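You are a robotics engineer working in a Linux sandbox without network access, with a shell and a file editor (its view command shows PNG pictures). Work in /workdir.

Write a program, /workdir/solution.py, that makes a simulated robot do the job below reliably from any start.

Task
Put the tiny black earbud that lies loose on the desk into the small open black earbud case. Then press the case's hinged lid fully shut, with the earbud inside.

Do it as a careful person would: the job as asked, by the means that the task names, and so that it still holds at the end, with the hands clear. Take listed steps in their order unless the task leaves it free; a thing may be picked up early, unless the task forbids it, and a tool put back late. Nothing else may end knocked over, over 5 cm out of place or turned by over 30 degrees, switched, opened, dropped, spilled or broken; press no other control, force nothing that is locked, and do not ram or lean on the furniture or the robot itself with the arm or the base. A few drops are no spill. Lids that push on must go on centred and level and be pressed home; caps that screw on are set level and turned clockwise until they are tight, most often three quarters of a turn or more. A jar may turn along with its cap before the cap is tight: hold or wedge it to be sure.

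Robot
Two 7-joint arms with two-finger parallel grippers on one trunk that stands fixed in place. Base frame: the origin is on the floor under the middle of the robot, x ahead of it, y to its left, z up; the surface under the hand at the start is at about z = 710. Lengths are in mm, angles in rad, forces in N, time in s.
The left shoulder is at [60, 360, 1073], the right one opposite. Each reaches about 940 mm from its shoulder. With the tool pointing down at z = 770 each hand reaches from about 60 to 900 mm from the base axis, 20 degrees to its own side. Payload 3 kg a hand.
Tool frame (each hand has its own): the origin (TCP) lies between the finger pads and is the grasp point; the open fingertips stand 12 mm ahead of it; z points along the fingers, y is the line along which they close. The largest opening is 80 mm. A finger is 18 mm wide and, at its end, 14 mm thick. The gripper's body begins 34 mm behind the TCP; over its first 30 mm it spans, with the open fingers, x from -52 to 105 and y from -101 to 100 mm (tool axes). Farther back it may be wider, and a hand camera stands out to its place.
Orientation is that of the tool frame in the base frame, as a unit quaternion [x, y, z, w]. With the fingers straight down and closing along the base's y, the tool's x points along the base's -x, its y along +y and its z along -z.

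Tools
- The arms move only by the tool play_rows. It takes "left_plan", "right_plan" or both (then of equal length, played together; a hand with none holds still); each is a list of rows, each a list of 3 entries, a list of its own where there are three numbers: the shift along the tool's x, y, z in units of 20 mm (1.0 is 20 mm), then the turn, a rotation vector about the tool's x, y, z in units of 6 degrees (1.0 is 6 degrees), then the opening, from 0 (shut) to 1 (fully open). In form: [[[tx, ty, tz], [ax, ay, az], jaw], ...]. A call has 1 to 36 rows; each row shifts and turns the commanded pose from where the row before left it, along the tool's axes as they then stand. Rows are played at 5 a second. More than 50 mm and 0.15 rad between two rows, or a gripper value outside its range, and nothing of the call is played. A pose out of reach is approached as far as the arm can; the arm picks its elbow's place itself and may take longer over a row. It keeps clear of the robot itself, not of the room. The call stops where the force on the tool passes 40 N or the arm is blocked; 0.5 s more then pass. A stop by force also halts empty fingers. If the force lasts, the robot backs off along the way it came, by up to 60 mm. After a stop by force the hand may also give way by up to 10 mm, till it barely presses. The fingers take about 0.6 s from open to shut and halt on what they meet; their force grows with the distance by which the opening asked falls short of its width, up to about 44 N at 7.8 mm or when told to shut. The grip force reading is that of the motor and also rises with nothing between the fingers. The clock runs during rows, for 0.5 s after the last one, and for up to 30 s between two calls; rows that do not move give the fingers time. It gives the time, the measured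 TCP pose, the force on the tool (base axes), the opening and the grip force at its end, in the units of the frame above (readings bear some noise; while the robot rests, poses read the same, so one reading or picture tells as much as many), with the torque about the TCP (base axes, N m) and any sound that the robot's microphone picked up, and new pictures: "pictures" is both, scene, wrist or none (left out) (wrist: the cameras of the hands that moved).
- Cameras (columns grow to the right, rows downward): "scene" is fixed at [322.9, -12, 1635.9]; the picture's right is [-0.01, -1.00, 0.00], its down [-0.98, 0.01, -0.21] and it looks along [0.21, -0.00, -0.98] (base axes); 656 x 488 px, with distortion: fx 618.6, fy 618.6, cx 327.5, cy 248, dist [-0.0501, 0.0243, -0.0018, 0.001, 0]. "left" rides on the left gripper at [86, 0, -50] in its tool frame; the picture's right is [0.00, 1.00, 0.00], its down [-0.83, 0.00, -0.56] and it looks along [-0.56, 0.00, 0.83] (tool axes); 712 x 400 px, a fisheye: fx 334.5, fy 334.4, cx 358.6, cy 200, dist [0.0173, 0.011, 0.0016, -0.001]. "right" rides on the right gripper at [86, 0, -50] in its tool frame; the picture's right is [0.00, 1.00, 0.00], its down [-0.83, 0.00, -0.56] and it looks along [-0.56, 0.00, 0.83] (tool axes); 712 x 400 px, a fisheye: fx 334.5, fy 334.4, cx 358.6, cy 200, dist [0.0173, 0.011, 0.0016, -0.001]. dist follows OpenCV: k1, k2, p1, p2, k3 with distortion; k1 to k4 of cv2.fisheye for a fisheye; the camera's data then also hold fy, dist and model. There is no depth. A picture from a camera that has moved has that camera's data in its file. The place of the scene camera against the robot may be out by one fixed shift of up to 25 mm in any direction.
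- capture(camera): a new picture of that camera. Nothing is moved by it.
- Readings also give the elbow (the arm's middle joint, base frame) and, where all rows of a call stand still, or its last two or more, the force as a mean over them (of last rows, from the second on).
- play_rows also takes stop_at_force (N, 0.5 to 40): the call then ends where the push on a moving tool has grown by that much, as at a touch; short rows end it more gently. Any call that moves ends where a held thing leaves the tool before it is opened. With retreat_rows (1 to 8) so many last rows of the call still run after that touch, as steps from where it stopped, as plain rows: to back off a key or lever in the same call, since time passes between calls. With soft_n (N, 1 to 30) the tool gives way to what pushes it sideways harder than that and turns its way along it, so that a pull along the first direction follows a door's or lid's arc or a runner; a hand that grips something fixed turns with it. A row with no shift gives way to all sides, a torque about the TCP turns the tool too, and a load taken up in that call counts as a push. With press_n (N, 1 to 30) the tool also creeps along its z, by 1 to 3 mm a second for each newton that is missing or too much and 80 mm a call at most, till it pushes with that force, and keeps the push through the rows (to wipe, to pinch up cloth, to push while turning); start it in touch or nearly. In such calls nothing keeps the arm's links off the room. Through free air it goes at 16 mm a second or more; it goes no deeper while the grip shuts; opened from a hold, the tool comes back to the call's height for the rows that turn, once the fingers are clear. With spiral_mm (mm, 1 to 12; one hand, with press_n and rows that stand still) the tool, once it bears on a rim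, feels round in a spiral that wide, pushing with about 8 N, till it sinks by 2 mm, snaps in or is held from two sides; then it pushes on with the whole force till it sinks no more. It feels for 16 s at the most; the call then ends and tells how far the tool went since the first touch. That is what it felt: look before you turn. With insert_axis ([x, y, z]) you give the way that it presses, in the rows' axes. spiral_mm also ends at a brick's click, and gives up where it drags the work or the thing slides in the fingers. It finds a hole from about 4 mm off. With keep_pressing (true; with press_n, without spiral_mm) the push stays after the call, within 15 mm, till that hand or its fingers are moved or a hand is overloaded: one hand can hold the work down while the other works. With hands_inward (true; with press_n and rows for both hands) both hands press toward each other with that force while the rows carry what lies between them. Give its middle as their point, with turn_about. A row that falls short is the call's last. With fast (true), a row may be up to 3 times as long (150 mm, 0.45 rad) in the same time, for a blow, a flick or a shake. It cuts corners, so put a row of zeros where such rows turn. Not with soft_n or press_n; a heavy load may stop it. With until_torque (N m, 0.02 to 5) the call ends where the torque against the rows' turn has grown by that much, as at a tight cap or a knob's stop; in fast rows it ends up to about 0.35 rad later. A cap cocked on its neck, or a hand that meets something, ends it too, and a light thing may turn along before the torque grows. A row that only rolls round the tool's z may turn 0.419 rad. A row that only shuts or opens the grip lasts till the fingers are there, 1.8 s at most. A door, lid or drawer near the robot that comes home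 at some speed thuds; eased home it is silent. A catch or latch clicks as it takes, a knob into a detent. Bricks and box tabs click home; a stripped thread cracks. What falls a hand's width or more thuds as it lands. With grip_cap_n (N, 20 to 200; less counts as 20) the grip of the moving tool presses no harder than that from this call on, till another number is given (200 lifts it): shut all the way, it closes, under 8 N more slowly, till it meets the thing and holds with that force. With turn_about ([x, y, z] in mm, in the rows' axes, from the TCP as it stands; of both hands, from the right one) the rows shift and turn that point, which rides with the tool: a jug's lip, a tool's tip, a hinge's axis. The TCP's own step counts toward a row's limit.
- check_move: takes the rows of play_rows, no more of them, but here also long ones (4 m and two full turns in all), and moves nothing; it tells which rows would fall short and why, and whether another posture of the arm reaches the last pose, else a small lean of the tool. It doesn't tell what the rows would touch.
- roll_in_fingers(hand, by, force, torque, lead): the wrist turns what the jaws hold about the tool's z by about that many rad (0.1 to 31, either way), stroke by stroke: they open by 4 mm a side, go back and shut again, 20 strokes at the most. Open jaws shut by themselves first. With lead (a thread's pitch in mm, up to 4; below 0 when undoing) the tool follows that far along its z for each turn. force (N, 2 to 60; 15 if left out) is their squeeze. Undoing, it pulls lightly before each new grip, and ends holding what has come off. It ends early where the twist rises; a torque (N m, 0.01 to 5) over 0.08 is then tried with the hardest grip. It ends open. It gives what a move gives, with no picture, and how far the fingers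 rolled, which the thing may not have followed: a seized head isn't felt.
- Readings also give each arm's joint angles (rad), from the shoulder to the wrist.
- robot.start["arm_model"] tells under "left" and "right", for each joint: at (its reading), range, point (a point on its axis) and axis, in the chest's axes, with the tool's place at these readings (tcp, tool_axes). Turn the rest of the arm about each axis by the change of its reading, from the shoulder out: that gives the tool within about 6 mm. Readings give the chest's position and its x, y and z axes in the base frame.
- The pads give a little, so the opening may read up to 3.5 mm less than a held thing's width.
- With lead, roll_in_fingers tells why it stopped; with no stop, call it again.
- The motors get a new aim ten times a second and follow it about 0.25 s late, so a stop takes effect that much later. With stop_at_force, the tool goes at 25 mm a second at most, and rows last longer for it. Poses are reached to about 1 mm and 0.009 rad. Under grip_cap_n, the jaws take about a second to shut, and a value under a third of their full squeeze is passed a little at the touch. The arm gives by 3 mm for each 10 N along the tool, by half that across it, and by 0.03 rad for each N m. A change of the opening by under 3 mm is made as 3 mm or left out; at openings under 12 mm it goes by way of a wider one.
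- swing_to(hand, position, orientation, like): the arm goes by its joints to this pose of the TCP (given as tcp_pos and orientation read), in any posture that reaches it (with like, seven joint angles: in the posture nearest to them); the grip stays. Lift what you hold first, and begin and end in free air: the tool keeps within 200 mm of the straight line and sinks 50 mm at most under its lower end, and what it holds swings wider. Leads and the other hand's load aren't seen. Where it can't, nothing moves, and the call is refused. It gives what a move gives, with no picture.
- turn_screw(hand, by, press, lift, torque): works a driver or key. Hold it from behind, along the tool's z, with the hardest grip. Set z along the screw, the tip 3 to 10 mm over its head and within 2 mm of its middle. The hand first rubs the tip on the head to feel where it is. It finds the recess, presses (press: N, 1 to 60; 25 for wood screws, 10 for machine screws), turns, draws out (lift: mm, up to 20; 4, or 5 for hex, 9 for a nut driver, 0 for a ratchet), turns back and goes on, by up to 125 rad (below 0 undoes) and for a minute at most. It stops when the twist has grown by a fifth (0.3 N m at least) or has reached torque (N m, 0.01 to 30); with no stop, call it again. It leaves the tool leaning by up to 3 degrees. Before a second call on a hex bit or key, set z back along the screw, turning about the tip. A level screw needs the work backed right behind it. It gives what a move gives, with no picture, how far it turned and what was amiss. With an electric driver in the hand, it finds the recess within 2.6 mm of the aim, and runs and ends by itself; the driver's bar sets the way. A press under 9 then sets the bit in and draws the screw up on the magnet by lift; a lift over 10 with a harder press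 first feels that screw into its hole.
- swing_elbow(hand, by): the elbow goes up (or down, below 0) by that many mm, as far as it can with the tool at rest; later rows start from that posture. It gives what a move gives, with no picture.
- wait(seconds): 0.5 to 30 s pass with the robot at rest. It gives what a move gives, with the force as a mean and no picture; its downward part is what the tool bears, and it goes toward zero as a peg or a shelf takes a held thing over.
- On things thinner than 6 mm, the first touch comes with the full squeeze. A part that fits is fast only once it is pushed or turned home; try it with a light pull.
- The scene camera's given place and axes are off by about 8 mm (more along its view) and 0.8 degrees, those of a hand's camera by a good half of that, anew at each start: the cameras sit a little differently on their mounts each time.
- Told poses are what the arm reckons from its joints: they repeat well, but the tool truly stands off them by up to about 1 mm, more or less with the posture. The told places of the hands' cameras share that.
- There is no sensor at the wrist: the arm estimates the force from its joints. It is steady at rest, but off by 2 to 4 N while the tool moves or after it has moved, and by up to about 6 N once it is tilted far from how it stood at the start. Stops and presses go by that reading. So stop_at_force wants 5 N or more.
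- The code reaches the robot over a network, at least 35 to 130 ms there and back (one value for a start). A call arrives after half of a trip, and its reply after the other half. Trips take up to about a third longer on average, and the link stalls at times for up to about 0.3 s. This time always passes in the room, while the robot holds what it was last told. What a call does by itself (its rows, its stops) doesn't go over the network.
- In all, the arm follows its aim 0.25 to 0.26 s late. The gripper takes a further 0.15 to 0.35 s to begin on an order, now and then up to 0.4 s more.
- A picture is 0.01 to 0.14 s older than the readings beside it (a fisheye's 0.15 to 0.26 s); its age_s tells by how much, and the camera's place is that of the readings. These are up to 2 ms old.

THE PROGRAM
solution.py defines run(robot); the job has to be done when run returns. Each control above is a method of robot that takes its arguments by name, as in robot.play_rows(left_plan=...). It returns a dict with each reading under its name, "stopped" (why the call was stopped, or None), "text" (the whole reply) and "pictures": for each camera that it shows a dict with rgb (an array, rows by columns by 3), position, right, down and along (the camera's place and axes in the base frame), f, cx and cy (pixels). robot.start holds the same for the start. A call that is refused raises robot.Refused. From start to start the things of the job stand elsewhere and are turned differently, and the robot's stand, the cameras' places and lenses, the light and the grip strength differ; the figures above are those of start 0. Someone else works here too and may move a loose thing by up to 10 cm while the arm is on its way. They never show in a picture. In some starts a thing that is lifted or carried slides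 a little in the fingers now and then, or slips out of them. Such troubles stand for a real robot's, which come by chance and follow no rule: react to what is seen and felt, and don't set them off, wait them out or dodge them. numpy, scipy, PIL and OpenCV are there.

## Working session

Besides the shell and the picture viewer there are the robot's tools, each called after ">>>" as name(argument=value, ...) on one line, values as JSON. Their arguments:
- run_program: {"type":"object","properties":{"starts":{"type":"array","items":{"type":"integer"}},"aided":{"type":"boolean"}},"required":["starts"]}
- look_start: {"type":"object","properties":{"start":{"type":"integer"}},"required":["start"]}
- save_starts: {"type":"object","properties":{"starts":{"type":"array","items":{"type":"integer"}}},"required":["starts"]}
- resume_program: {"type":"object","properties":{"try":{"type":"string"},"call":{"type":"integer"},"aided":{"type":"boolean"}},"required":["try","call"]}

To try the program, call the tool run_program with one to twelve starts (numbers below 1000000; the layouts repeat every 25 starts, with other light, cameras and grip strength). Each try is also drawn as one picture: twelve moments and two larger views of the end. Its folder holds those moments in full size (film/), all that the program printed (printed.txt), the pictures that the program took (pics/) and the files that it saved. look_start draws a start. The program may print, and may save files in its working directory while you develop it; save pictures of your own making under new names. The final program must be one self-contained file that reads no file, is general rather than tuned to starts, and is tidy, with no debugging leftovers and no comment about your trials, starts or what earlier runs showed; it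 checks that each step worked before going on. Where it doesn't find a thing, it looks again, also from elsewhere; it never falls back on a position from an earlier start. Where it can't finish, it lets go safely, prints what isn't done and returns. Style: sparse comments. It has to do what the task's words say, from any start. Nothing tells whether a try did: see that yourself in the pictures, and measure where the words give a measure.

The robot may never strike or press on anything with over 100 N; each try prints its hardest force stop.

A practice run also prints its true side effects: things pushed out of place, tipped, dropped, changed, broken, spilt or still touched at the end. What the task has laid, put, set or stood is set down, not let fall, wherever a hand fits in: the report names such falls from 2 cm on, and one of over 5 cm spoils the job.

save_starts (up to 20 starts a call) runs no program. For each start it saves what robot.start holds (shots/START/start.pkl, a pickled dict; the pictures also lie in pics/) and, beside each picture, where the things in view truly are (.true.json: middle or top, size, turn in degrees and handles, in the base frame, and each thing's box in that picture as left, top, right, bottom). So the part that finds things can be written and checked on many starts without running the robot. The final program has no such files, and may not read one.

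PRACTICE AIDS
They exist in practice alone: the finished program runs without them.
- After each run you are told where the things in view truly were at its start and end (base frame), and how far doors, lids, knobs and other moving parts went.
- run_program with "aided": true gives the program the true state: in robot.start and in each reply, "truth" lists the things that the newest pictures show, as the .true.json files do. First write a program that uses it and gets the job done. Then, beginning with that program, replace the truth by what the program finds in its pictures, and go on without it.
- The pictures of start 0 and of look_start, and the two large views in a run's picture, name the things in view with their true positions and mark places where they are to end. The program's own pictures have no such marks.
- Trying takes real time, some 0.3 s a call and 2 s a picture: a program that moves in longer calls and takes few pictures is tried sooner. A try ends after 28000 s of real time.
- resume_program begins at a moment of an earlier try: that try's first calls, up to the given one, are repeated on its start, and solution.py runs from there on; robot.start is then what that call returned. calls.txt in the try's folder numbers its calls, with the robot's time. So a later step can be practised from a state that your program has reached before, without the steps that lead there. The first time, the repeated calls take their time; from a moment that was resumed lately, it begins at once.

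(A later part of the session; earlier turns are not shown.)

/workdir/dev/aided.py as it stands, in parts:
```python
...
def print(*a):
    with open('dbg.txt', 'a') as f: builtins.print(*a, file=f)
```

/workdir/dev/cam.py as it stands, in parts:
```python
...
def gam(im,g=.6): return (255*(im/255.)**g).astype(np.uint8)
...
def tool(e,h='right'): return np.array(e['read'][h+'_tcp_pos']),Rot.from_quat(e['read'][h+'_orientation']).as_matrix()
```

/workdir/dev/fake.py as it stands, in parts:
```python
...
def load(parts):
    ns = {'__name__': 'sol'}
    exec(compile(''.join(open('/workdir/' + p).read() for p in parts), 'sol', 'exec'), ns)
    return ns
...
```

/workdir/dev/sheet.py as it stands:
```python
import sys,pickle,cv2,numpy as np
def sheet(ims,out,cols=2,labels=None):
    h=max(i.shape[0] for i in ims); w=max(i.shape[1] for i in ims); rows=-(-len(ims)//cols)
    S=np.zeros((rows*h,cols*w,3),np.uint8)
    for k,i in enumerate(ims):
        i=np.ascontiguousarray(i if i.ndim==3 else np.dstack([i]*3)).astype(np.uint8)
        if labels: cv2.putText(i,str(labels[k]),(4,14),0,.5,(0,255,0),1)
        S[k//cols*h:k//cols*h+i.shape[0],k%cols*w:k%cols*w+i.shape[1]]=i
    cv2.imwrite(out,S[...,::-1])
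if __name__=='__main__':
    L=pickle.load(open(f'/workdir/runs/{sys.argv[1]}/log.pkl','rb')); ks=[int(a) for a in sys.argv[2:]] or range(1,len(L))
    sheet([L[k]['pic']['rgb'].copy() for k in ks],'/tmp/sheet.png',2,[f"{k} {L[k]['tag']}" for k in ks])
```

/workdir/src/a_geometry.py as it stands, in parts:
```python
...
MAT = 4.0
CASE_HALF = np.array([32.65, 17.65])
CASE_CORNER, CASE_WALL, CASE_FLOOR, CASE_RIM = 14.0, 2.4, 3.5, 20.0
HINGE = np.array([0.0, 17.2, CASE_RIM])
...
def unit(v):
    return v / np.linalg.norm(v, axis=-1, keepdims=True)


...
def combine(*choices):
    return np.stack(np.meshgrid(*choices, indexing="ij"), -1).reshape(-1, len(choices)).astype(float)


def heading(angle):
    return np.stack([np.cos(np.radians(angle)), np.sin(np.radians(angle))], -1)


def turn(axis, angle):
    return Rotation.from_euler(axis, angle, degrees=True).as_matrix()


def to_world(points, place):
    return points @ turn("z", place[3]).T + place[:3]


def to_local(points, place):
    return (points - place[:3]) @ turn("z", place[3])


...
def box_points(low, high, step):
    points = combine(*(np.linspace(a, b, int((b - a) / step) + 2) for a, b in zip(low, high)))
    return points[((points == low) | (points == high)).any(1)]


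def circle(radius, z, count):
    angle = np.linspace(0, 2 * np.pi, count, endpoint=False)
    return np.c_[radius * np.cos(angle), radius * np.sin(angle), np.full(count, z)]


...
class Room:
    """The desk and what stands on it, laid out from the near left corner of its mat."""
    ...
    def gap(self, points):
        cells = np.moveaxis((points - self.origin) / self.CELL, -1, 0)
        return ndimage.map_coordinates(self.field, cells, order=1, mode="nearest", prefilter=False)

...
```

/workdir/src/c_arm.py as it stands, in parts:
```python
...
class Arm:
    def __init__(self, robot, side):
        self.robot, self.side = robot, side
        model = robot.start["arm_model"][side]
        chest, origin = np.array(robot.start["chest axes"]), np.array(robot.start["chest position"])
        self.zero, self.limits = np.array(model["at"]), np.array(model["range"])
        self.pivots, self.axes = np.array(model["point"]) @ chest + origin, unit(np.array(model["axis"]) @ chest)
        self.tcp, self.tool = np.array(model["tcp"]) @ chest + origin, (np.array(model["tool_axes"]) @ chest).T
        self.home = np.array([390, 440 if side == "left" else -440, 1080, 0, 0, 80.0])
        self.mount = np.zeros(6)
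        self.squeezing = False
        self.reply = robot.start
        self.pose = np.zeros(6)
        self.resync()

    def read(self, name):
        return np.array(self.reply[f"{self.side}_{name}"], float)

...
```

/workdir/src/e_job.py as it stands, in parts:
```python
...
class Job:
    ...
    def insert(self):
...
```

View /tmp/sheet.png

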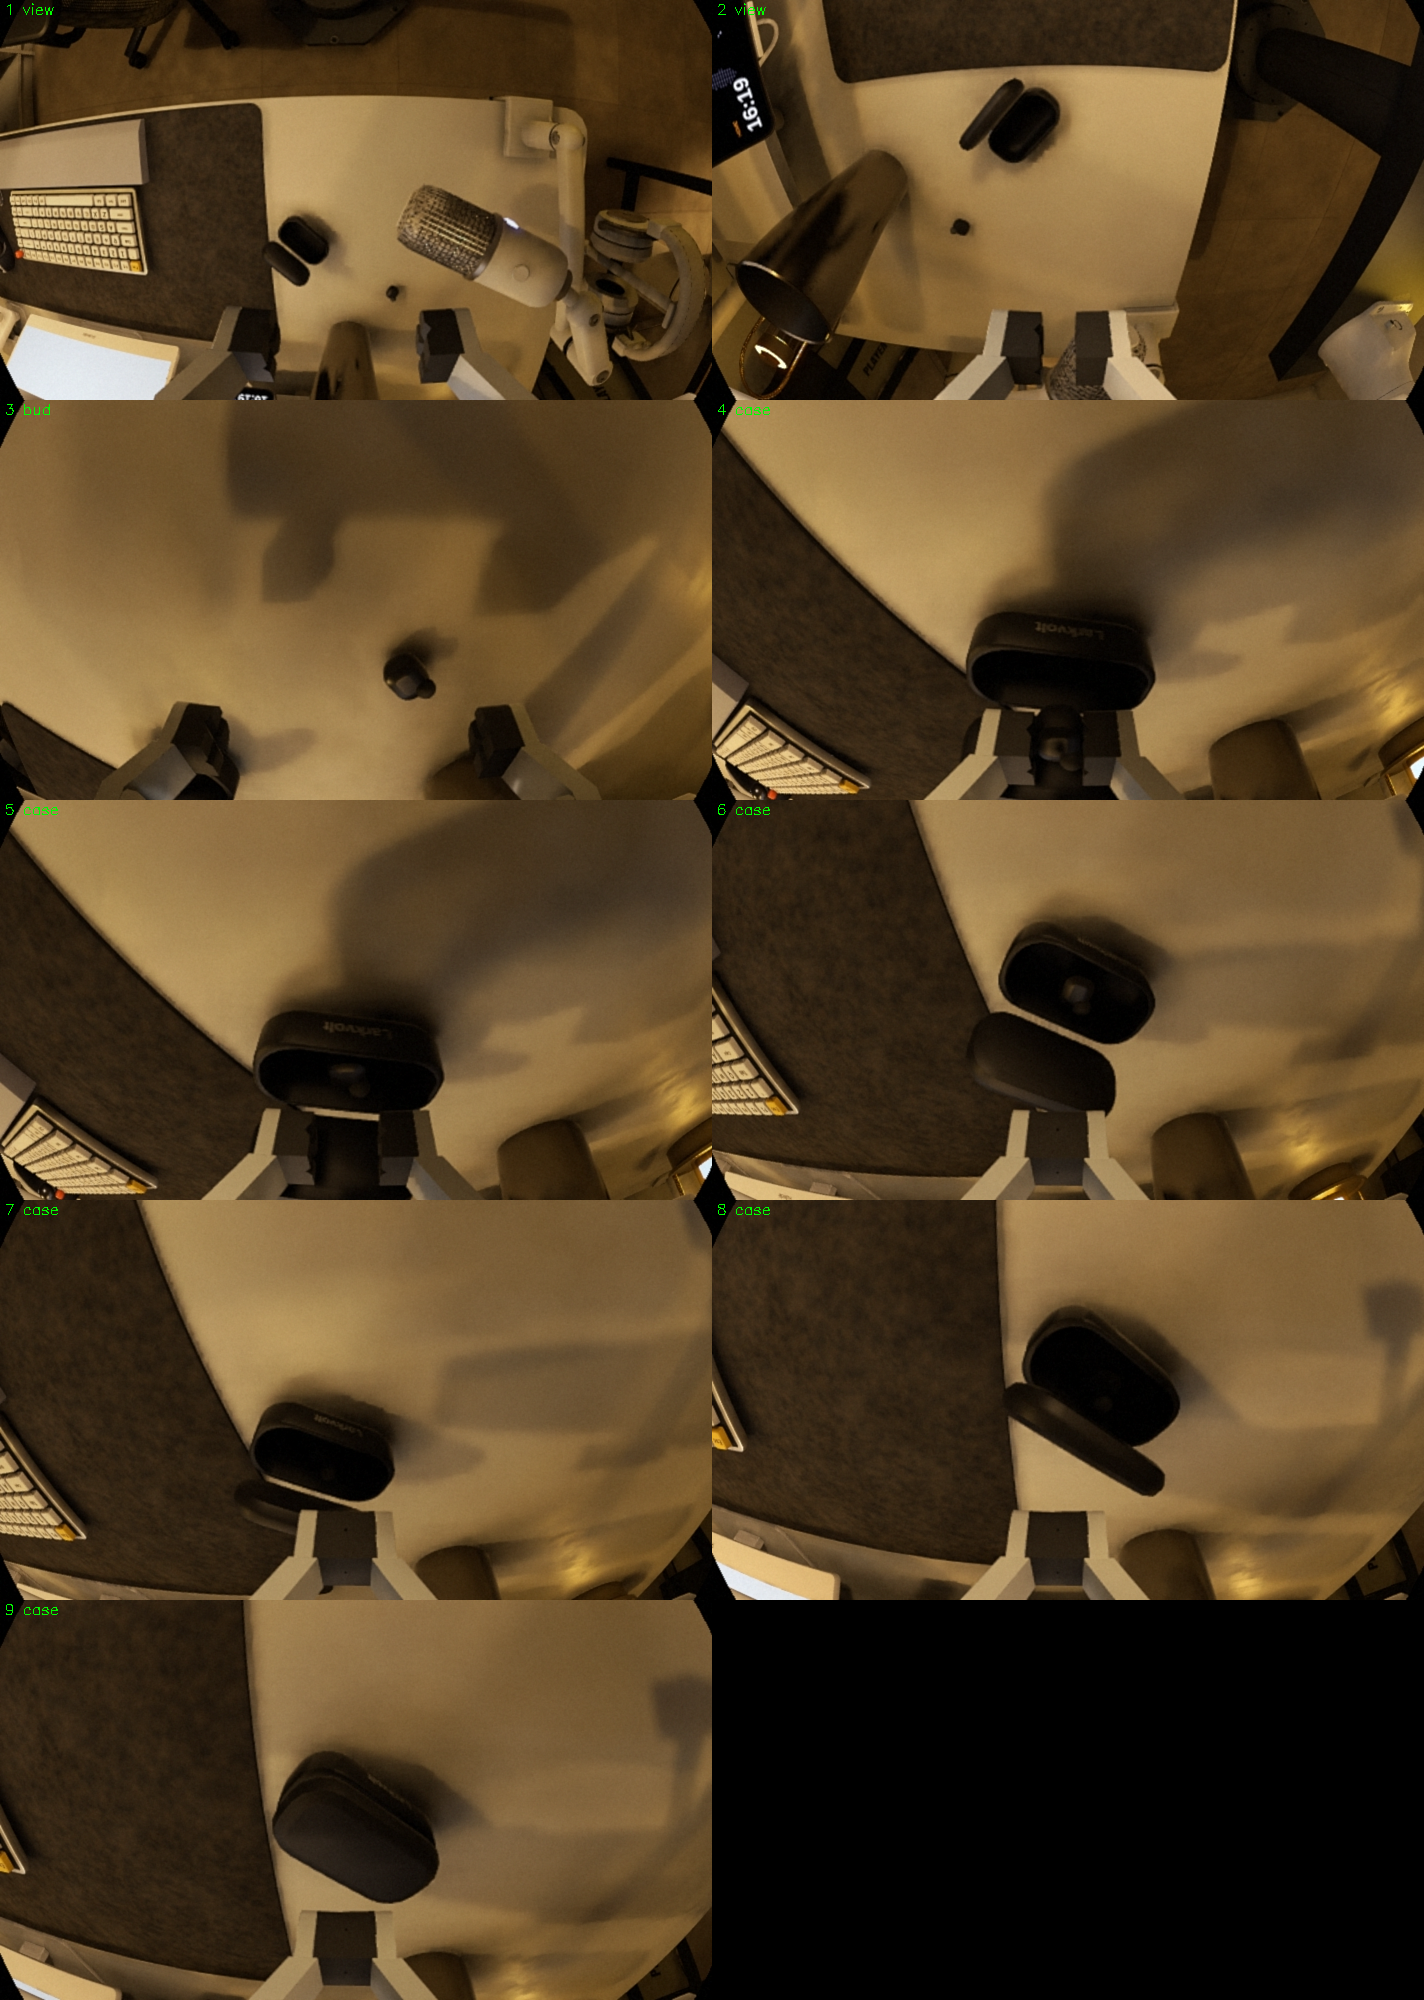

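```bash
cd /workdir/dev; cat > z1.py <<'E'
from sheet import *
from cam import gam
ims=[]
for run,k in (('016_start7',1),('016_start7',2),('016_start23',3),('016_start5',1)):
    L=pickle.load(open(f'../runs/{run}/log.pkl','rb')); im=L[k]['pic']['rgb'][290:400,170:550]; print(run,L[k]['cam'],L[k]['read'][L[k]['cam']+'_width'])
    ims.append(cv2.resize(gam(im,.7),None,fx=3,fy=3,interpolation=cv2.INTER_CUBIC))
sheet(ims,'/tmp/sheet.png',1)
E
python z1.py
```

```text
016_start7 right 44.0
016_start7 right 10.0
016_start23 right 45.0
016_start5 right 44.0
```

View /tmp/sheet.png

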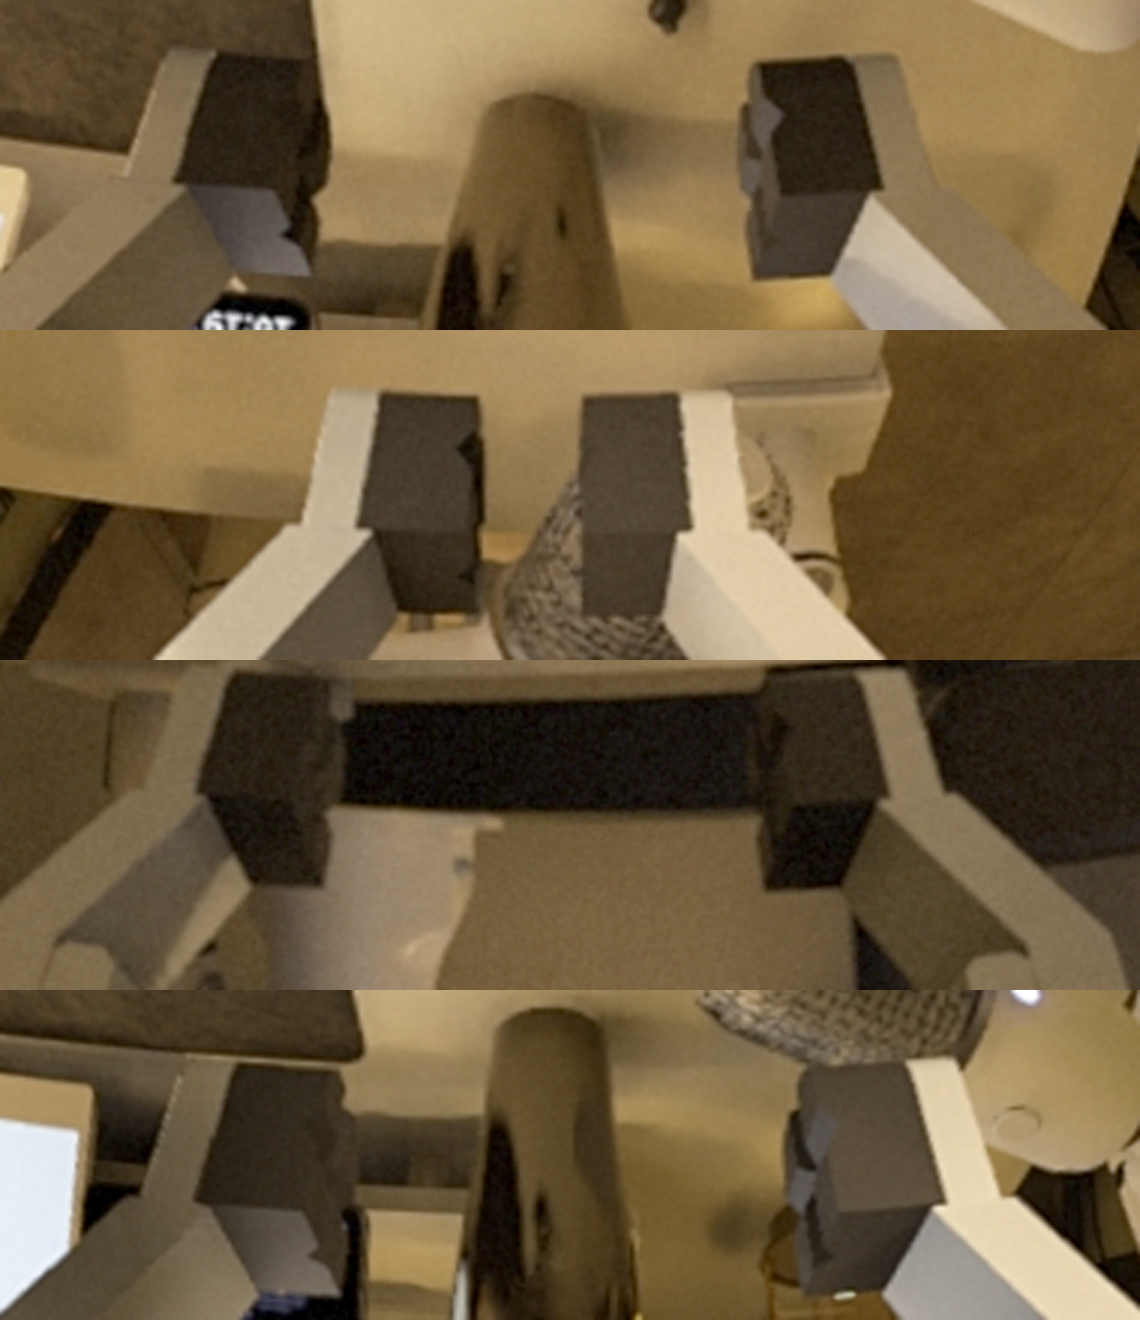

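```bash
cd /workdir; python -c "
import pickle;print({k:round(float(v),2) for k,v in pickle.load(open('dev/d1.pkl','rb')).items()})"
cat > src/b_vision.py <<'E'

# ---------------------------------------------------------------- what things look like

def slab(half, corner, levels):
    """The corners of a rounded box, from pairs of height and inset."""
    angle = (np.arange(4)[:, None] * 90 + np.linspace(0, 90, 7)).ravel()
    middle = np.repeat([[1, 1], [-1, 1], [-1, -1], [1, -1]], 7, 0) * (np.array(half) - corner)
    return np.vstack([np.c_[middle + (corner - inset) * heading(angle), np.full(28, z)] for z, inset in levels])


CASE_BODY = slab(CASE_HALF, CASE_CORNER, [(0, 3), (4.3, 0), (18.4, 0), (CASE_RIM, 0.5)])
CASE_LID = slab(CASE_HALF, CASE_CORNER, [(22.7, 1.5), (23.7, 0), (30.2, 0), (32.65, 3.1)])
BUD_BODY = slab([8.55, 7.05], 5.7, [(0, 1.5), (2, 0), (8, 0), (10, 1.5)])
BUD_TIP = slab([3.8, 3.8], 3.8, [(6.5, 3), (7.5, 1.1), (10.2, 0), (12.9, 1.1), (13.9, 3)]) + [6, 4.1, 0]


def case_parts(case):
    return [to_world(part, case) for part in (CASE_BODY, (CASE_LID - HINGE) @ turn("x", case[4]) + HINGE)]


def bud_parts(bud):
    return [to_world(part, bud) for part in (BUD_BODY, BUD_TIP)]


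def silhouette(parts, step, view, place):
    """The outline of a thing made of convex parts: its points, as a function of the place, and their normals."""
    offsets = [part - view.eye() for part in parts(place)]
    sight = np.vstack(offsets).mean(0)
    right = unit(np.cross(sight, view.axes[1]))
    frame = np.array([right, np.cross(unit(sight), right)])
    flats = [(part @ frame.T * (sight @ sight / np.maximum(part @ sight, 1))[:, None]) for part in offsets]
    hulls = [spatial.ConvexHull(flat) for flat in flats]
    picks, first, weights, normals = np.eye(sum(map(len, flats))), 0, [], []
    for flat, hull in zip(flats, hulls):
        a, b = hull.vertices, np.roll(hull.vertices, -1)
        sides = flat[b] - flat[a]
        marks = np.r_[0, np.cumsum(np.linalg.norm(sides, axis=1))]
        side, share = np.divmod(np.interp(np.linspace(0, marks[-1], int(min(marks[-1] / step, 200)), endpoint=False),
                                          marks, range(len(marks))), 1)
        side, share = side.astype(int), share[:, None]
        points = np.c_[flat[a[side]] + share * sides[side], np.ones(len(side))]
        bare = np.all([(points @ other.equations.T).max(1) > 1.5 for other in hulls if other is not hull], 0)
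        weights.append((picks[first + a[side]] * (1 - share) + picks[first + b[side]] * share)[bare])
        normals.append(unit(sides[side][bare, ::-1] * [1, -1]) @ frame)
        first += len(flat)
    weights = np.vstack(weights)
    return lambda moved: weights @ np.vstack(parts(moved)), np.vstack(normals)


case_outline = functools.partial(silhouette, case_parts, 2.5)
bud_outline = functools.partial(silhouette, bud_parts, 1.2)


def mat_outline(view, corner):
    depth = Room.MAT_DEPTH
    edges = [((14, 0), (depth - 14, 0), (0, 1), 60), ((0, -14), (0, -130), (-1, 0), 20), ((depth, -14), (depth, -100), (1, 0), 15)]
    points = np.vstack([np.linspace([*a, 0], [*b, 0], count) for a, b, _, count in edges])
    normals = np.vstack([np.tile([*normal, 0], (count, 1)) for *_, normal, count in edges])
    points[:, 2] = MAT * (((to_local(view.eye(), corner) - points) * normals).sum(1) < 0)
    return functools.partial(to_world, points), normals @ turn("z", corner[3]).T


def desk_outline(corner):
    """Points of the desk's front and left edges, with normals that point to the bright side."""
    points = np.vstack([np.linspace([Room.FRONT, 10, 0], [Room.FRONT, 270, 0], 40),
                        np.linspace([80, Room.LEFT, 0], [330, Room.LEFT, 0], 15)])
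    return to_world(points, corner), np.repeat([[1, 0, 0], [0, -1, 0]], [40, 15], 0) @ turn("z", corner[3]).T


PAD_EDGES = [((8.75, 9.3, -3), (8.75, 9.3, 9), (0, 1, 0)), ((8.75, 3.5, 10.8), (8.75, 8, 10.8), (0, 0, 1)),
             ((-8.75, 3.5, -4.7), (-8.75, 7, -4.7), (-1, 0, 0))]


def pad_outline(view, _=None):
    """The edges of the dark finger pads."""
    points = np.vstack([np.linspace(a, b, 8) for a, b, _ in PAD_EDGES]) + [0, view.opening / 2, 0]
    normals = np.repeat([normal for *_, normal in PAD_EDGES], 8, 0)
    points, normals = (np.vstack([part, part * [1, -1, 1]]) @ view.tool.T for part in (points, normals))
    return lambda _: points + view.tcp, normals


# ---------------------------------------------------------------- a hand camera's picture

class View:
    """The mount is the camera's error against its given place: a shift and a turn in the tool frame."""

    def __init__(self, picture, tcp, tool, opening, mount, laden=False):
        self.tcp, self.tool, self.opening, self.mount, self.laden = tcp, tool, opening, mount, laden
        self.position = np.array(picture["position"], float)
        self.axes = np.array([picture[name] for name in ("right", "down", "along")], float)
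        self.focus, self.centre = np.array([picture["f"], picture["fy"]]), np.array([picture["cx"], picture["cy"]])
        self.lens = np.r_[np.array(picture["dist"])[::-1], 1]
        self.grey = cv2.GaussianBlur(np.asarray(picture["rgb"], np.float32)[..., :2].mean(2), (0, 0), 0.7)
        self.shades = np.log(self.grey + 6)
        self.clear = self.unblocked()

    def eye(self, mount=None):
        return self.position + self.tool @ (self.mount if mount is None else mount)[:3]

    def project(self, points, mount=None):
        mount = self.mount if mount is None else mount
        axes = self.axes @ Rotation.from_rotvec(self.tool @ mount[3:], degrees=True).as_matrix().T
        rays = (points - self.eye(mount)) @ axes.T
        radius = np.hypot(rays[..., :1], rays[..., 1:2]) + 1e-9
        angle = np.minimum(np.arctan2(radius, rays[..., 2:]), 1.5)
        return self.centre + self.focus * rays[..., :2] * (angle * np.polyval(self.lens, angle ** 2) / radius)

    def unblocked(self):
        """The pixels that show neither the hand nor the lens's rim."""
        clear = np.zeros(self.grey.shape, np.uint8)
        cv2.circle(clear, self.centre.astype(int).tolist(), int(1.07 * self.focus[0]), 1, -1)
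        tip = box_points([-8.75, -1.5, -4.6], [8.75, 14.3, 11], 20) + [0, self.opening / 2, 0]
        link = np.array([(x, self.opening / 2 + y + out, z) for x in (-9, 9) for y in (7, 15) for z, out in ((-4.6, 0), (-24, 16), (-40, 16))])
        parts = [part * [1, side, 1] for part in (tip, link) for side in (1, -1)]
        for part in parts + [box_points([-12, -9, -6], [12, 9, 15], 30)] * self.laden:
            hull = cv2.convexHull(self.project(part @ self.tool.T + self.tcp).astype(np.int32))
            cv2.fillConvexPoly(clear, hull, 0)
        return cv2.erode(clear, np.ones((7, 7), np.uint8), borderValue=0) > 0

    def shows(self, pixels):
        columns, rows = np.moveaxis(np.clip(pixels.round(), 0, np.array(self.grey.shape[::-1]) - 1).astype(int), -1, 0)
        return self.clear[rows, columns]

    def shade(self, points, masked=True):
        """The logarithm of the brightness at the points, NaN where the picture doesn't show them."""
        pixels = self.project(points)
        shades = ndimage.map_coordinates(self.shades, np.moveaxis(pixels, -1, 0)[::-1], order=1, cval=np.nan)
        return np.where(self.shows(pixels), shades, np.nan) if masked else shades

    def in_sight(self, points, gap):
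        """Which points nothing hides, given the distance from what could."""
        toward = self.eye() - points
        far = np.linalg.norm(toward, axis=-1, keepdims=True)
        return np.all([gap(points + toward * np.minimum(way / far, 0.9)) > 2 for way in range(4, 260, 14)], 0)

    def edges(self, points, normals, reach):
        """The steepest rise in brightness along each normal: its pixel, its direction and whether it is distinct."""
        pixels = self.project(points)
        across = unit(self.project(points + 0.1 * normals) - pixels + 1e-9)
        ways = np.arange(-reach - 1, reach + 1.1, 0.25)
        lines = pixels[:, None] + ways[:, None] * across[:, None]
        grey = ndimage.map_coordinates(self.grey, np.moveaxis(lines, -1, 0)[::-1], order=1)
        rise = grey[:, 8:] - grey[:, :-8]
        rise = rise / np.sqrt(grey[:, 8:] + grey[:, :-8] + 12) if reach > 2 else rise
        best, rows = rise.argmax(1), np.arange(len(points))
        distinct = (best > 0) & (best < rise.shape[1] - 1) & (grey[rows, best + 8] + 6 > 1.2 * (grey[rows, best] + 6))
        return lines[rows, best + 4], across, distinct


# ---------------------------------------------------------------- fitting shapes to pictures

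def contrast(view, points, normals, margin, masked=True):
    """For each outline point, from -1 to 1: whether it is dark on its inner side; NaN where it isn't seen."""
    outer, inner = (view.shade(points + side * margin * normals, masked) for side in (1, -1))
    return np.tanh((outer - inner) / 0.4)


def match(views, outline, place, shifts, margin, gap):
    """How well an outline fits the pictures at each shift from the place: 1 at best, less where little is seen."""
    total, seen = np.zeros((2, len(shifts)))
    for view in views:
        points, normals = outline(view, place)
        points = points(place)
        votes = contrast(view, points + shifts[:, None], normals, margin)[:, view.in_sight(points, gap)]
        total += np.nansum(votes, 1) / len(points)
        seen += np.isfinite(votes).sum(1) / len(points)
    return total / np.maximum(seen + 0.05, 0.5)


def sweep(views, outline, places, reach, step, gap):
    """The best fit on a grid round any of the places."""
    ways = np.arange(-reach, reach + 0.1, step)
    shifts = combine(ways, ways, [0])
    scores = np.array([match(views, outline, place, shifts, max(step, 1.5), gap) for place in places])
    number, shift = np.unravel_index(scores.argmax(), scores.shape)
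    return scores.max(), np.r_[places[number][:3] + shifts[shift], places[number][3:]]


def refine(views, things, reaches, gap, free_mount=False):
    """Draw outlines onto the edges near them. Each thing is (outline, place, play); returns the places.

    The views share one mount, which may be fitted along with them.
    """
    mount = views[0].mount
    values = np.concatenate([mount, *(place for _, place, _ in things)])
    play = np.concatenate([MOUNT_PLAY * free_mount, *(play for *_, play in things)])
    free, prior = play > 0, np.r_[np.zeros(6), values[6:]]
    cuts = np.cumsum([6, *(len(place) for _, place, _ in things)])[:-1]

    def residuals(guess, targets):
        values[free] = guess
        error, *places = np.split(values, cuts)
        return np.concatenate([(guess - prior[free]) / play[free] / 2, *(
            ((view.project(points(places[number])[used], error) - pixels) * across).sum(1)
            for view, number, points, used, pixels, across in targets)])

    for reach in reaches:
        targets = []
        for view in views:
            for number, ((outline, _, _), place) in enumerate(zip(things, np.split(values, cuts)[1:])):
                points, normals = outline(view, place)
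                pixels, across, used = view.edges(points(place), normals, reach)
                if outline is not pad_outline:
                    used &= view.shows(pixels) & view.in_sight(points(place), gap)
                targets.append((view, number, points, used, pixels[used], across[used]))
        values[free] = optimize.least_squares(residuals, values[free], args=(targets,), x_scale=play[free],
                                              loss="cauchy", f_scale=max(reach / 4, 0.4), max_nfev=8).x
        mount[:] = values[:6]
    return np.split(values, cuts)[1:]


MOUNT_PLAY = np.array([5, 5, 5, 0.5, 0.5, 0.5])
E
cat > dev/vl.py <<'E'
import sys,pickle,glob,time,numpy as np,cv2
sys.path.insert(0,'/workdir/dev')
from sheet import sheet
from scipy.spatial.transform import Rotation as Rot
np.set_printoptions(suppress=True,precision=2,linewidth=200)
exec(''.join(open('/workdir/src/'+p).read() for p in ('a_geometry.py','b_vision.py')))
def load(run): return pickle.load(open(f'/workdir/runs/{run}/log.pkl','rb'))
def view_of(e,mount):
    h=e['cam']; r=e['read']
    return View(e['pic'],np.array(r[h+'_tcp_pos'],float),Rot.from_quat(r[h+'_orientation']).as_matrix(),float(r[h+'_width']),mount,bool(e['laden']))
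def true_case(e):
    c,l=e['known']['earbud case'],e['known']['earbud case lid']; return np.array([*c['centre'][:2],c['centre'][2]-10,c['yaw'],l['now']],float)
def true_bud(e):
    c=e['known']['earbud']; return np.array([*c['centre'][:2],710,c['yaw']],float)
def draw(e,v,things,g=.6):
    im=(255*(e['pic']['rgb']/255.)**g).astype(np.uint8).copy(); im[~v.clear,2]=160
    for o,p in things:
        for x,y in v.project(o(v,p)[0](p)): 
            if abs(x)<2000 and abs(y)<2000: cv2.circle(im,(int(x*16),int(y*16)),10,(0,255,0),-1,cv2.LINE_AA,4)
    return im
RUNS=sorted(p.split('/')[-2] for p in glob.glob('/workdir/runs/01[3-9]*/log.pkl'))
E
cat > dev/c1.py <<'E'
from vl import *
# mount from close views of the case alone, then where the pad edges and the mat lie
for run in RUNS:
    L=[e for e in load(run) if e['cam']=='right']; room=Room(L[0]['corner']); mount=np.zeros(6)
    c0=true_case(L[0]); E=[e for e in L if np.abs(true_case(e)-c0).max()<.5]
    V=[view_of(e,mount) for e in E]
    t=time.time()
    sh=combine(*[np.arange(-10,10.1,2)]*3); sc=0
    for v in V[:2]:
        p,n=pad_outline(v); sc=sc+np.nansum(contrast(v,p(0)-(sh@v.tool.T)[:,None],n,1.2,False),1)
    mount[:3]=sh[sc.argmax()]; m0=mount.copy()
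    V=[view_of(e,mount) for e in E]
    _,corner,case=refine(V,[(pad_outline,np.zeros(0),np.zeros(0)),(mat_outline,room.corner,[5,5,0,1]),(case_outline,c0,[5,5,0,3,0])],(8,5,3,2,2),room.gap,True)
    m1=mount.copy()
    c2,k2=refine(V,[(mat_outline,corner,[5,5,0,1]),(case_outline,case,[5,5,0,3,0])],(2,2),room.gap,True)
    print(run,len(E),m0[:3],m1,(corner-room.corner)[[0,1,3]],(case-c0)[[0,1,3]],'| no pads',mount-m1,(k2-c0)[[0,1,3]],round(time.time()-t,1),flush=True)
E
cd dev; export OMP_NUM_THREADS=1 OPENBLAS_NUM_THREADS=1; python c1.py
```

```text
{'cx': 5.03, 'cy': 0.17, 'cz': -6.26, 'rx': 0.07, 'ry': 0.39, 'rz': 0.18, 'x': 558.36, 'y': -15.48, 'yaw': 132.9, 'lid': 100.01, 'L': 65.2, 'W': 35.27, 'r': 14.08, 'H': 20.04, 'b0': 3.06, 'b1': 4.35, 't0': 0.5, 't1': 1.57, 'g': 2.68, 'l0': 1.52, 'T': 12.65, 'c0': 3.14, 'c1': 2.41, 'hv': 17.24, 'hz': 20.0, 'bx': 640.26, 'by': -9.54, 'byaw': -13.0, 'bL': 17.13, 'bW': 14.08, 'br': 5.66, 'bi': 1.38, 'bc': 3.09, 'bH': 10.04, 'bc2': 3.11, 'bi2': 0.9, 'tr': 3.88, 'tx': 5.97, 'ty': 4.13, 'tz': 10.24}
013_start0 6 [ 8.  0. -8.] [ 5.94 -0.11 -6.76 -0.03  0.18  0.17] [-0.08 -0.36  0.07] [-0.78 -0.12 -0.09] | no pads [ 0.16  0.08 -0.12  0.04 -0.01 -0.03] [-0.85 -0.07  0.04] 0.7
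013_start10 6 [ 2.  4. -2.] [ 2.59  5.04 -1.83  0.06 -0.14  0.24] [13.13 -0.51 -0.08] [-0.44 -0.46  0.47] | no pads [ 0.53  0.17  0.32  0.12 -0.04 -0.09] [-0.84 -0.94  0.53] 0.7
013_start16 3 [-4.  0.  0.] [-1.83  2.13 -0.96 -0.06 -0.12  1.01] [-3.6   1.52 -0.89] [-0.06  0.36 -0.14] | no pads [ 0.81 -1.43 -1.08 -0.06 -0.05 -0.3 ] [-0.51  0.6  -0.82] 0.4
013_start19 6 [ 0. -2. -2.] [ 1.8  -1.69 -1.91 -0.22 -0.43 -0.35] [ 1.73 -0.17  0.07] [ 0.13 -0.12  0.11] | no pads [ 0.2   0.22 -0.98 -0.04  0.03  0.11] [ 0.57  0.17 -0.31] 0.7
013_start22 2 [-6.  2. 10.] [-3.97  3.38  7.84 -1.44  0.22  1.58] [-4.29  5.97 -1.91] [ 0.67  3.32 -1.14] | no pads [-0.23  2.77 -1.26  0.79  0.18 -0.38] [-0.31  2.7  -0.62] 0.3
013_start3 6 [0. 4. 4.] [-1.56  3.63  3.29 -0.2   0.45  0.49] [-0.88  2.26 -0.54] [ 0.13  0.94 -0.87] | no pads [-0.63 -0.19 -0.82  0.04  0.04 -0.35] [-0.5   1.68 -0.54] 0.8
014_start0 6 [ 8.  0. -8.] [ 6.08 -0.09 -6.82 -0.01  0.16  0.15] [-0.13 -0.36  0.08] [-0.76 -0.11  0.04] | no pads [ 0.31  0.17 -0.16  0.08 -0.02 -0.07] [-0.9  -0.07  0.31] 0.7
015_start0 6 [ 8.  0. -8.] [ 6.07 -0.06 -6.75 -0.05  0.18  0.29] [-0.55 -0.25 -0.04] [-0.75 -0.23  0.02] | no pads [-0.16 -0.18  0.13 -0.06  0.02  0.05] [-0.63 -0.31 -0.08] 0.7
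015_start18 3 [0. 2. 0.] [ 0.06  0.92 -0.56  0.04  0.01 -0.02] [0.81 0.07 0.09] [ 0.52 -0.47  0.67] | no pads [-0.09  0.16 -0.31  0.12 -0.01 -0.2 ] [ 0.26 -0.29  0.49] 0.4
016_start21 2 [ 6.  2. -6.] [ 6.4   2.67 -6.36  0.27  0.15  0.27] [ 1.06 -0.23 -0.01] [ 0.87  0.08 -0.13] | no pads [ 1.25  6.47  1.41  0.51 -0.17  0.94] [ 1.05 -1.93 -0.59] 0.3
016_start23 6 [ 2.  4. -4.] [ 1.71  2.54 -2.85  0.05 -0.45 -0.24] [ 2.28 -0.07 -0.41] [ 0.42 -1.04  0.21] | no pads [ 0.03 -0.15 -0.26 -0.03  0.01  0.05] [ 0.57 -1.2   0.2 ] 0.8
016_start5 3 [0. 0. 6.] [-3.08  0.59  6.7   0.31  0.17 -0.03] [ 0.82 -1.54 -0.05] [ 0.21 -0.97  0.23] | no pads [ 1.51  0.15 -1.1  -0.14 -0.13  0.36] [ 0.34 -1.72  0.06] 0.4
016_start7 4 [2. 4. 2.] [ 0.24  1.94  2.82 -0.07  0.23 -0.32] [0.   0.46 0.19] [-0.57 -0.2   0.09] | no pads [ 0.81  1.06 -0.71  0.2  -0.09 -0.18] [0.13 0.79 0.  ] 0.5
```

```bash
cd /workdir/dev; export OMP_NUM_THREADS=1 OPENBLAS_NUM_THREADS=1; sed -e "s/for run in RUNS:/ims=[]\nfor run in ['013_start10','013_start22','013_start16']:/" -e "s/^    m1=mount.copy()/    m1=mount.copy(); ims+=[draw(e,v,[(pad_outline,0),(mat_outline,corner),(case_outline,case)]) for e,v in zip(E[:2],V)]/" c1.py > c2.py; echo "sheet(ims,'/tmp/sheet.png')" >> c2.py; python c2.py >/dev/null
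```

```text
(no output)
```

View /tmp/sheet.png

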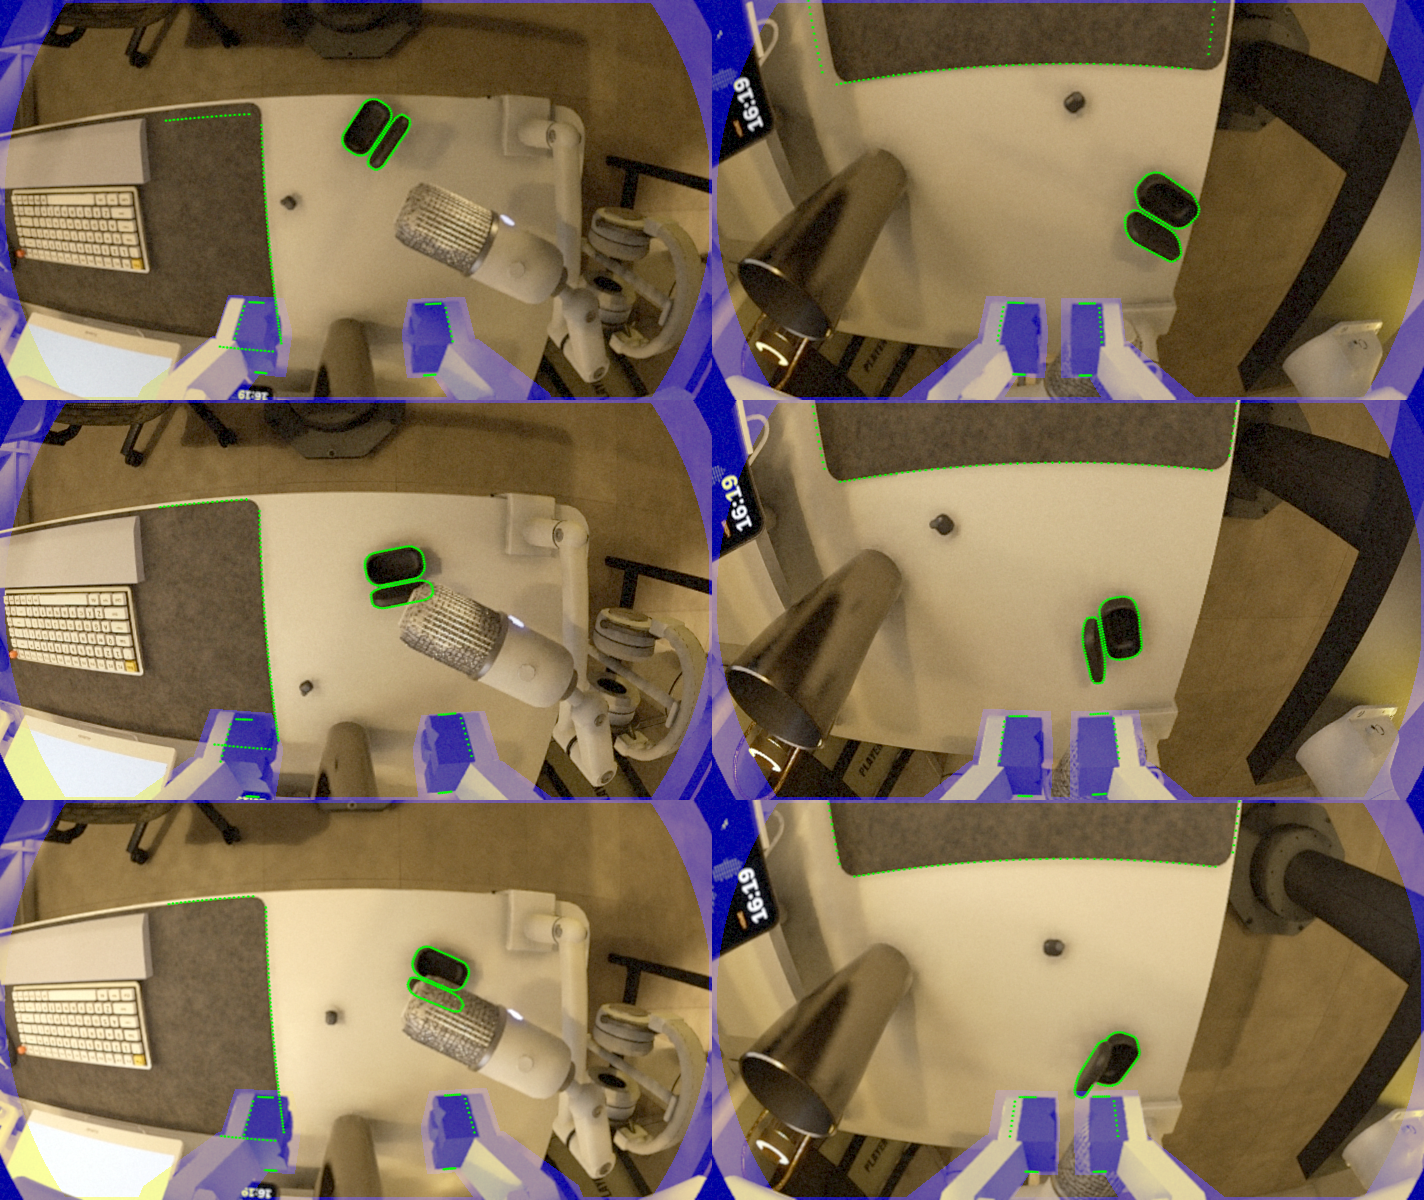

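```bash
cd /workdir/dev; export OMP_NUM_THREADS=1 OPENBLAS_NUM_THREADS=1; cat > c3.py <<'E'
from vl import *
for run in RUNS:
    L=[e for e in load(run) if e['cam']=='right']; room=Room(L[0]['corner']); mount=np.zeros(6)
    V=[view_of(e,mount) for e in L]
    sh=combine(*[np.arange(-12,12.1,1.2)]*3); sc=0
    for v in V:
        p,n=pad_outline(v); sc=sc+np.nansum(contrast(v,p(0)-(sh@v.tool.T)[:,None],n,.8,False),1)
    mount[:3]=sh[sc.argmax()]; m0=mount.copy()
    refine(V,[(pad_outline,np.zeros(0),np.zeros(0))],(4,3,2),room.gap,True)
    print(run,m0[:3],mount)
    for v in V[:4]:
        p,n=pad_outline(v); px,ac,ok=v.edges(p(0),n,7); r=((px-v.project(p(0)))*ac).sum(1); r[~ok]=np.nan
        print('    ',v.opening,np.nanmedian(r.reshape(6,8),1).round(1))
E
python c3.py 2>/dev/null
```

```text
013_start0 [ 7.2 -0.  -7.2] [ 7.76  2.92 -0.77  0.44 -2.97  1.4 ]
     44.0 [ 0.3  0.2 -1.4 -0.4  nan -1.5]
     9.9 [ 4.  -0.5  0.2 -3.9  0.2 -0.7]
     47.1 [-0.2 -1.5  1.1 -0.2 -0.3  0.4]
     14.3 [ 3.8  nan  0.  -2.9  nan -0.3]
013_start10 [ 2.4  4.8 -2.4] [ 1.7   1.98 -1.71 -0.72 -0.11 -1.18]
     42.9 [-1.5  0.5 -1.9  0.8  nan  nan]
     10.1 [ 1.6 -1.3  0.6 -3.1 -1.7 -1. ]
     46.0 [ 1.  -0.3 -1.1 -2.2 -0.4 -2.6]
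     14.4 [-1.2  nan  4.7 -0.3  5.5 -4. ]
013_start16 [-2.4 -0.  -0. ] [-0.42  0.38  4.54 -0.06 -3.03  0.15]
     44.1 [ 0.3  1.4 -2.2  0.5  2.   nan]
     9.9 [ 6.5  0.5 -1.2 -6.5  0.3 -1.3]
     80.2 [-1.3 -5.2  2.1  0.4 -1.5 -0.6]
     80.2 [-0.1  nan  nan -0.8 -1.5 -0.4]
013_start19 [ 1.2 -1.2 -2.4] [ 4.04  0.09  2.61  0.14 -3.1   0.55]
     45.0 [-0.1 -1.   0.5 -0.5  3.   nan]
     10.1 [ 1.2  1.5 -0.5 -0.2  1.  -0.5]
     46.1 [ 0.8  0.   0.4  0.2 -0.2  0. ]
     17.4 [ 0.1  2.7 -0.6  0.1 -0.5 -0.2]
013_start22 [-2.4  2.4  7.2] [-2.38  1.42  9.53 -0.4  -1.05 -0.45]
     44.0 [ 4.1  3.7 -3.5 -0.4  2.9  5.4]
     9.9 [-0.4 -0.8  0.3  0.4 -1.2  0. ]
     79.9 [ 0.   1.8 -2.8  0.5  1.1  0.9]
     79.9 [ 1.  -0.6 -1.  -0.9 -0.1  nan]
013_start3 [-0.   3.6  3.6] [-3.53  5.41  0.91  0.59  2.36  1.07]
     44.0 [ 0.  -0.5 -2.7 -1.5  0.5 -3. ]
     10.0 [ 0.  -2.2  0.6 -1.3 -2.5 -0.9]
     45.8 [-3.3 -3.5  nan -0.5 -2.5 -0.5]
     14.4 [-1.5  nan  0.3 -0.4  1.5  0.2]
014_start0 [ 7.2 -0.  -7.2] [ 7.73  1.99 -0.7   0.14 -2.95  1.  ]
     44.0 [ 0.3  0.4 -1.4 -0.4  nan -1.8]
     9.9 [ 4.1 -0.  -0.2 -3.9  0.7 -0.9]
     47.1 [-0.5 -1.4  1.1 -0.1 -0.2  0.1]
     14.3 [ 3.   nan -0.5 -2.4  nan -0.9]
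015_start0 [ 9.6 -1.2 -8.4] [  2.79  -1.03 -17.01  -0.05   5.4    0.36]
     44.0 [-0.5  0.4 -0.7  nan  0.9  nan]
     9.9 [-0.3  1.3 -0.5  4.8  0.8 -0.8]
     47.1 [-1.  -0.6  1.   nan -0.6 -0.1]
     14.3 [ 0.2  nan -0.5  5.3  nan -1. ]
015_start18 [ 1.2  1.2 -1.2] [ 1.83  0.05  0.36 -0.34 -0.82 -0.53]
     43.9 [ 1.7 -2.2  1.6 -0.3 -2.   nan]
     10.0 [-2.9  0.4 -0.3  4.7 -0.2 -1. ]
     80.0 [ 3.7  1.2 -1.6 -0.1  0.9 -2.9]
     80.0 [ 3.5  0.3  0.7 -0.8 -0.1 -1.5]
016_start21 [ 7.2  1.2 -6. ] [ 8.73  2.04 -6.52  0.19 -0.25  0.15]
     42.9 [0.8 5.3 0.2 3.  1.  nan]
     9.9 [ 3.3  1.7 -0.7 -0.2  1.1 -0.4]
     77.9 [ 6.8 -0.1  1.  -0.4 -0.4  1.2]
     77.9 [-0.4 -2.8  3.3  3.3  nan  3.8]
016_start23 [-1.2  3.6 -2.4] [ 1.79  3.43  2.19  0.11 -2.76  0.08]
     44.0 [-1.4 -4.   2.2 -3.   nan  nan]
     9.9 [ 0.9  0.7 -0.6 -0.6  0.2 -1.1]
     45.0 [ 4.5  4.5 -0.9 -4.5 -0.1 -0.3]
     20.8 [-1.4  nan  0.4 -1.2  4.7  5.7]
016_start5 [-3.6 -0.   7.2] [-3.69 -0.07  7.3   0.1   0.13 -0.19]
     44.0 [-2.5 -0.7 -0.6  0.  -1.5  nan]
     9.0 [-0.1  0.7 -1.5  0.3  0.5  0.8]
     78.1 [-1.2 -0.4 -0.8  0.1  2.5  0.9]
     78.1 [-0.2 -0.2 -1.3  0.   2.1 -1.2]
016_start7 [ 4.8  2.4 -0. ] [-0.93  3.37 -5.88  0.48  4.27  0.74]
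     44.0 [ 1.5 -0.1 -0.3  6.4  0.   nan]
     10.0 [-6.  -3.5  3.   nan -3.8  2.5]
     80.0 [ 1.8  1.1 -1.1  nan  0.6  3.3]
     14.4 [-0.1 -2.   6.5  5.  -1.1  nan]
```

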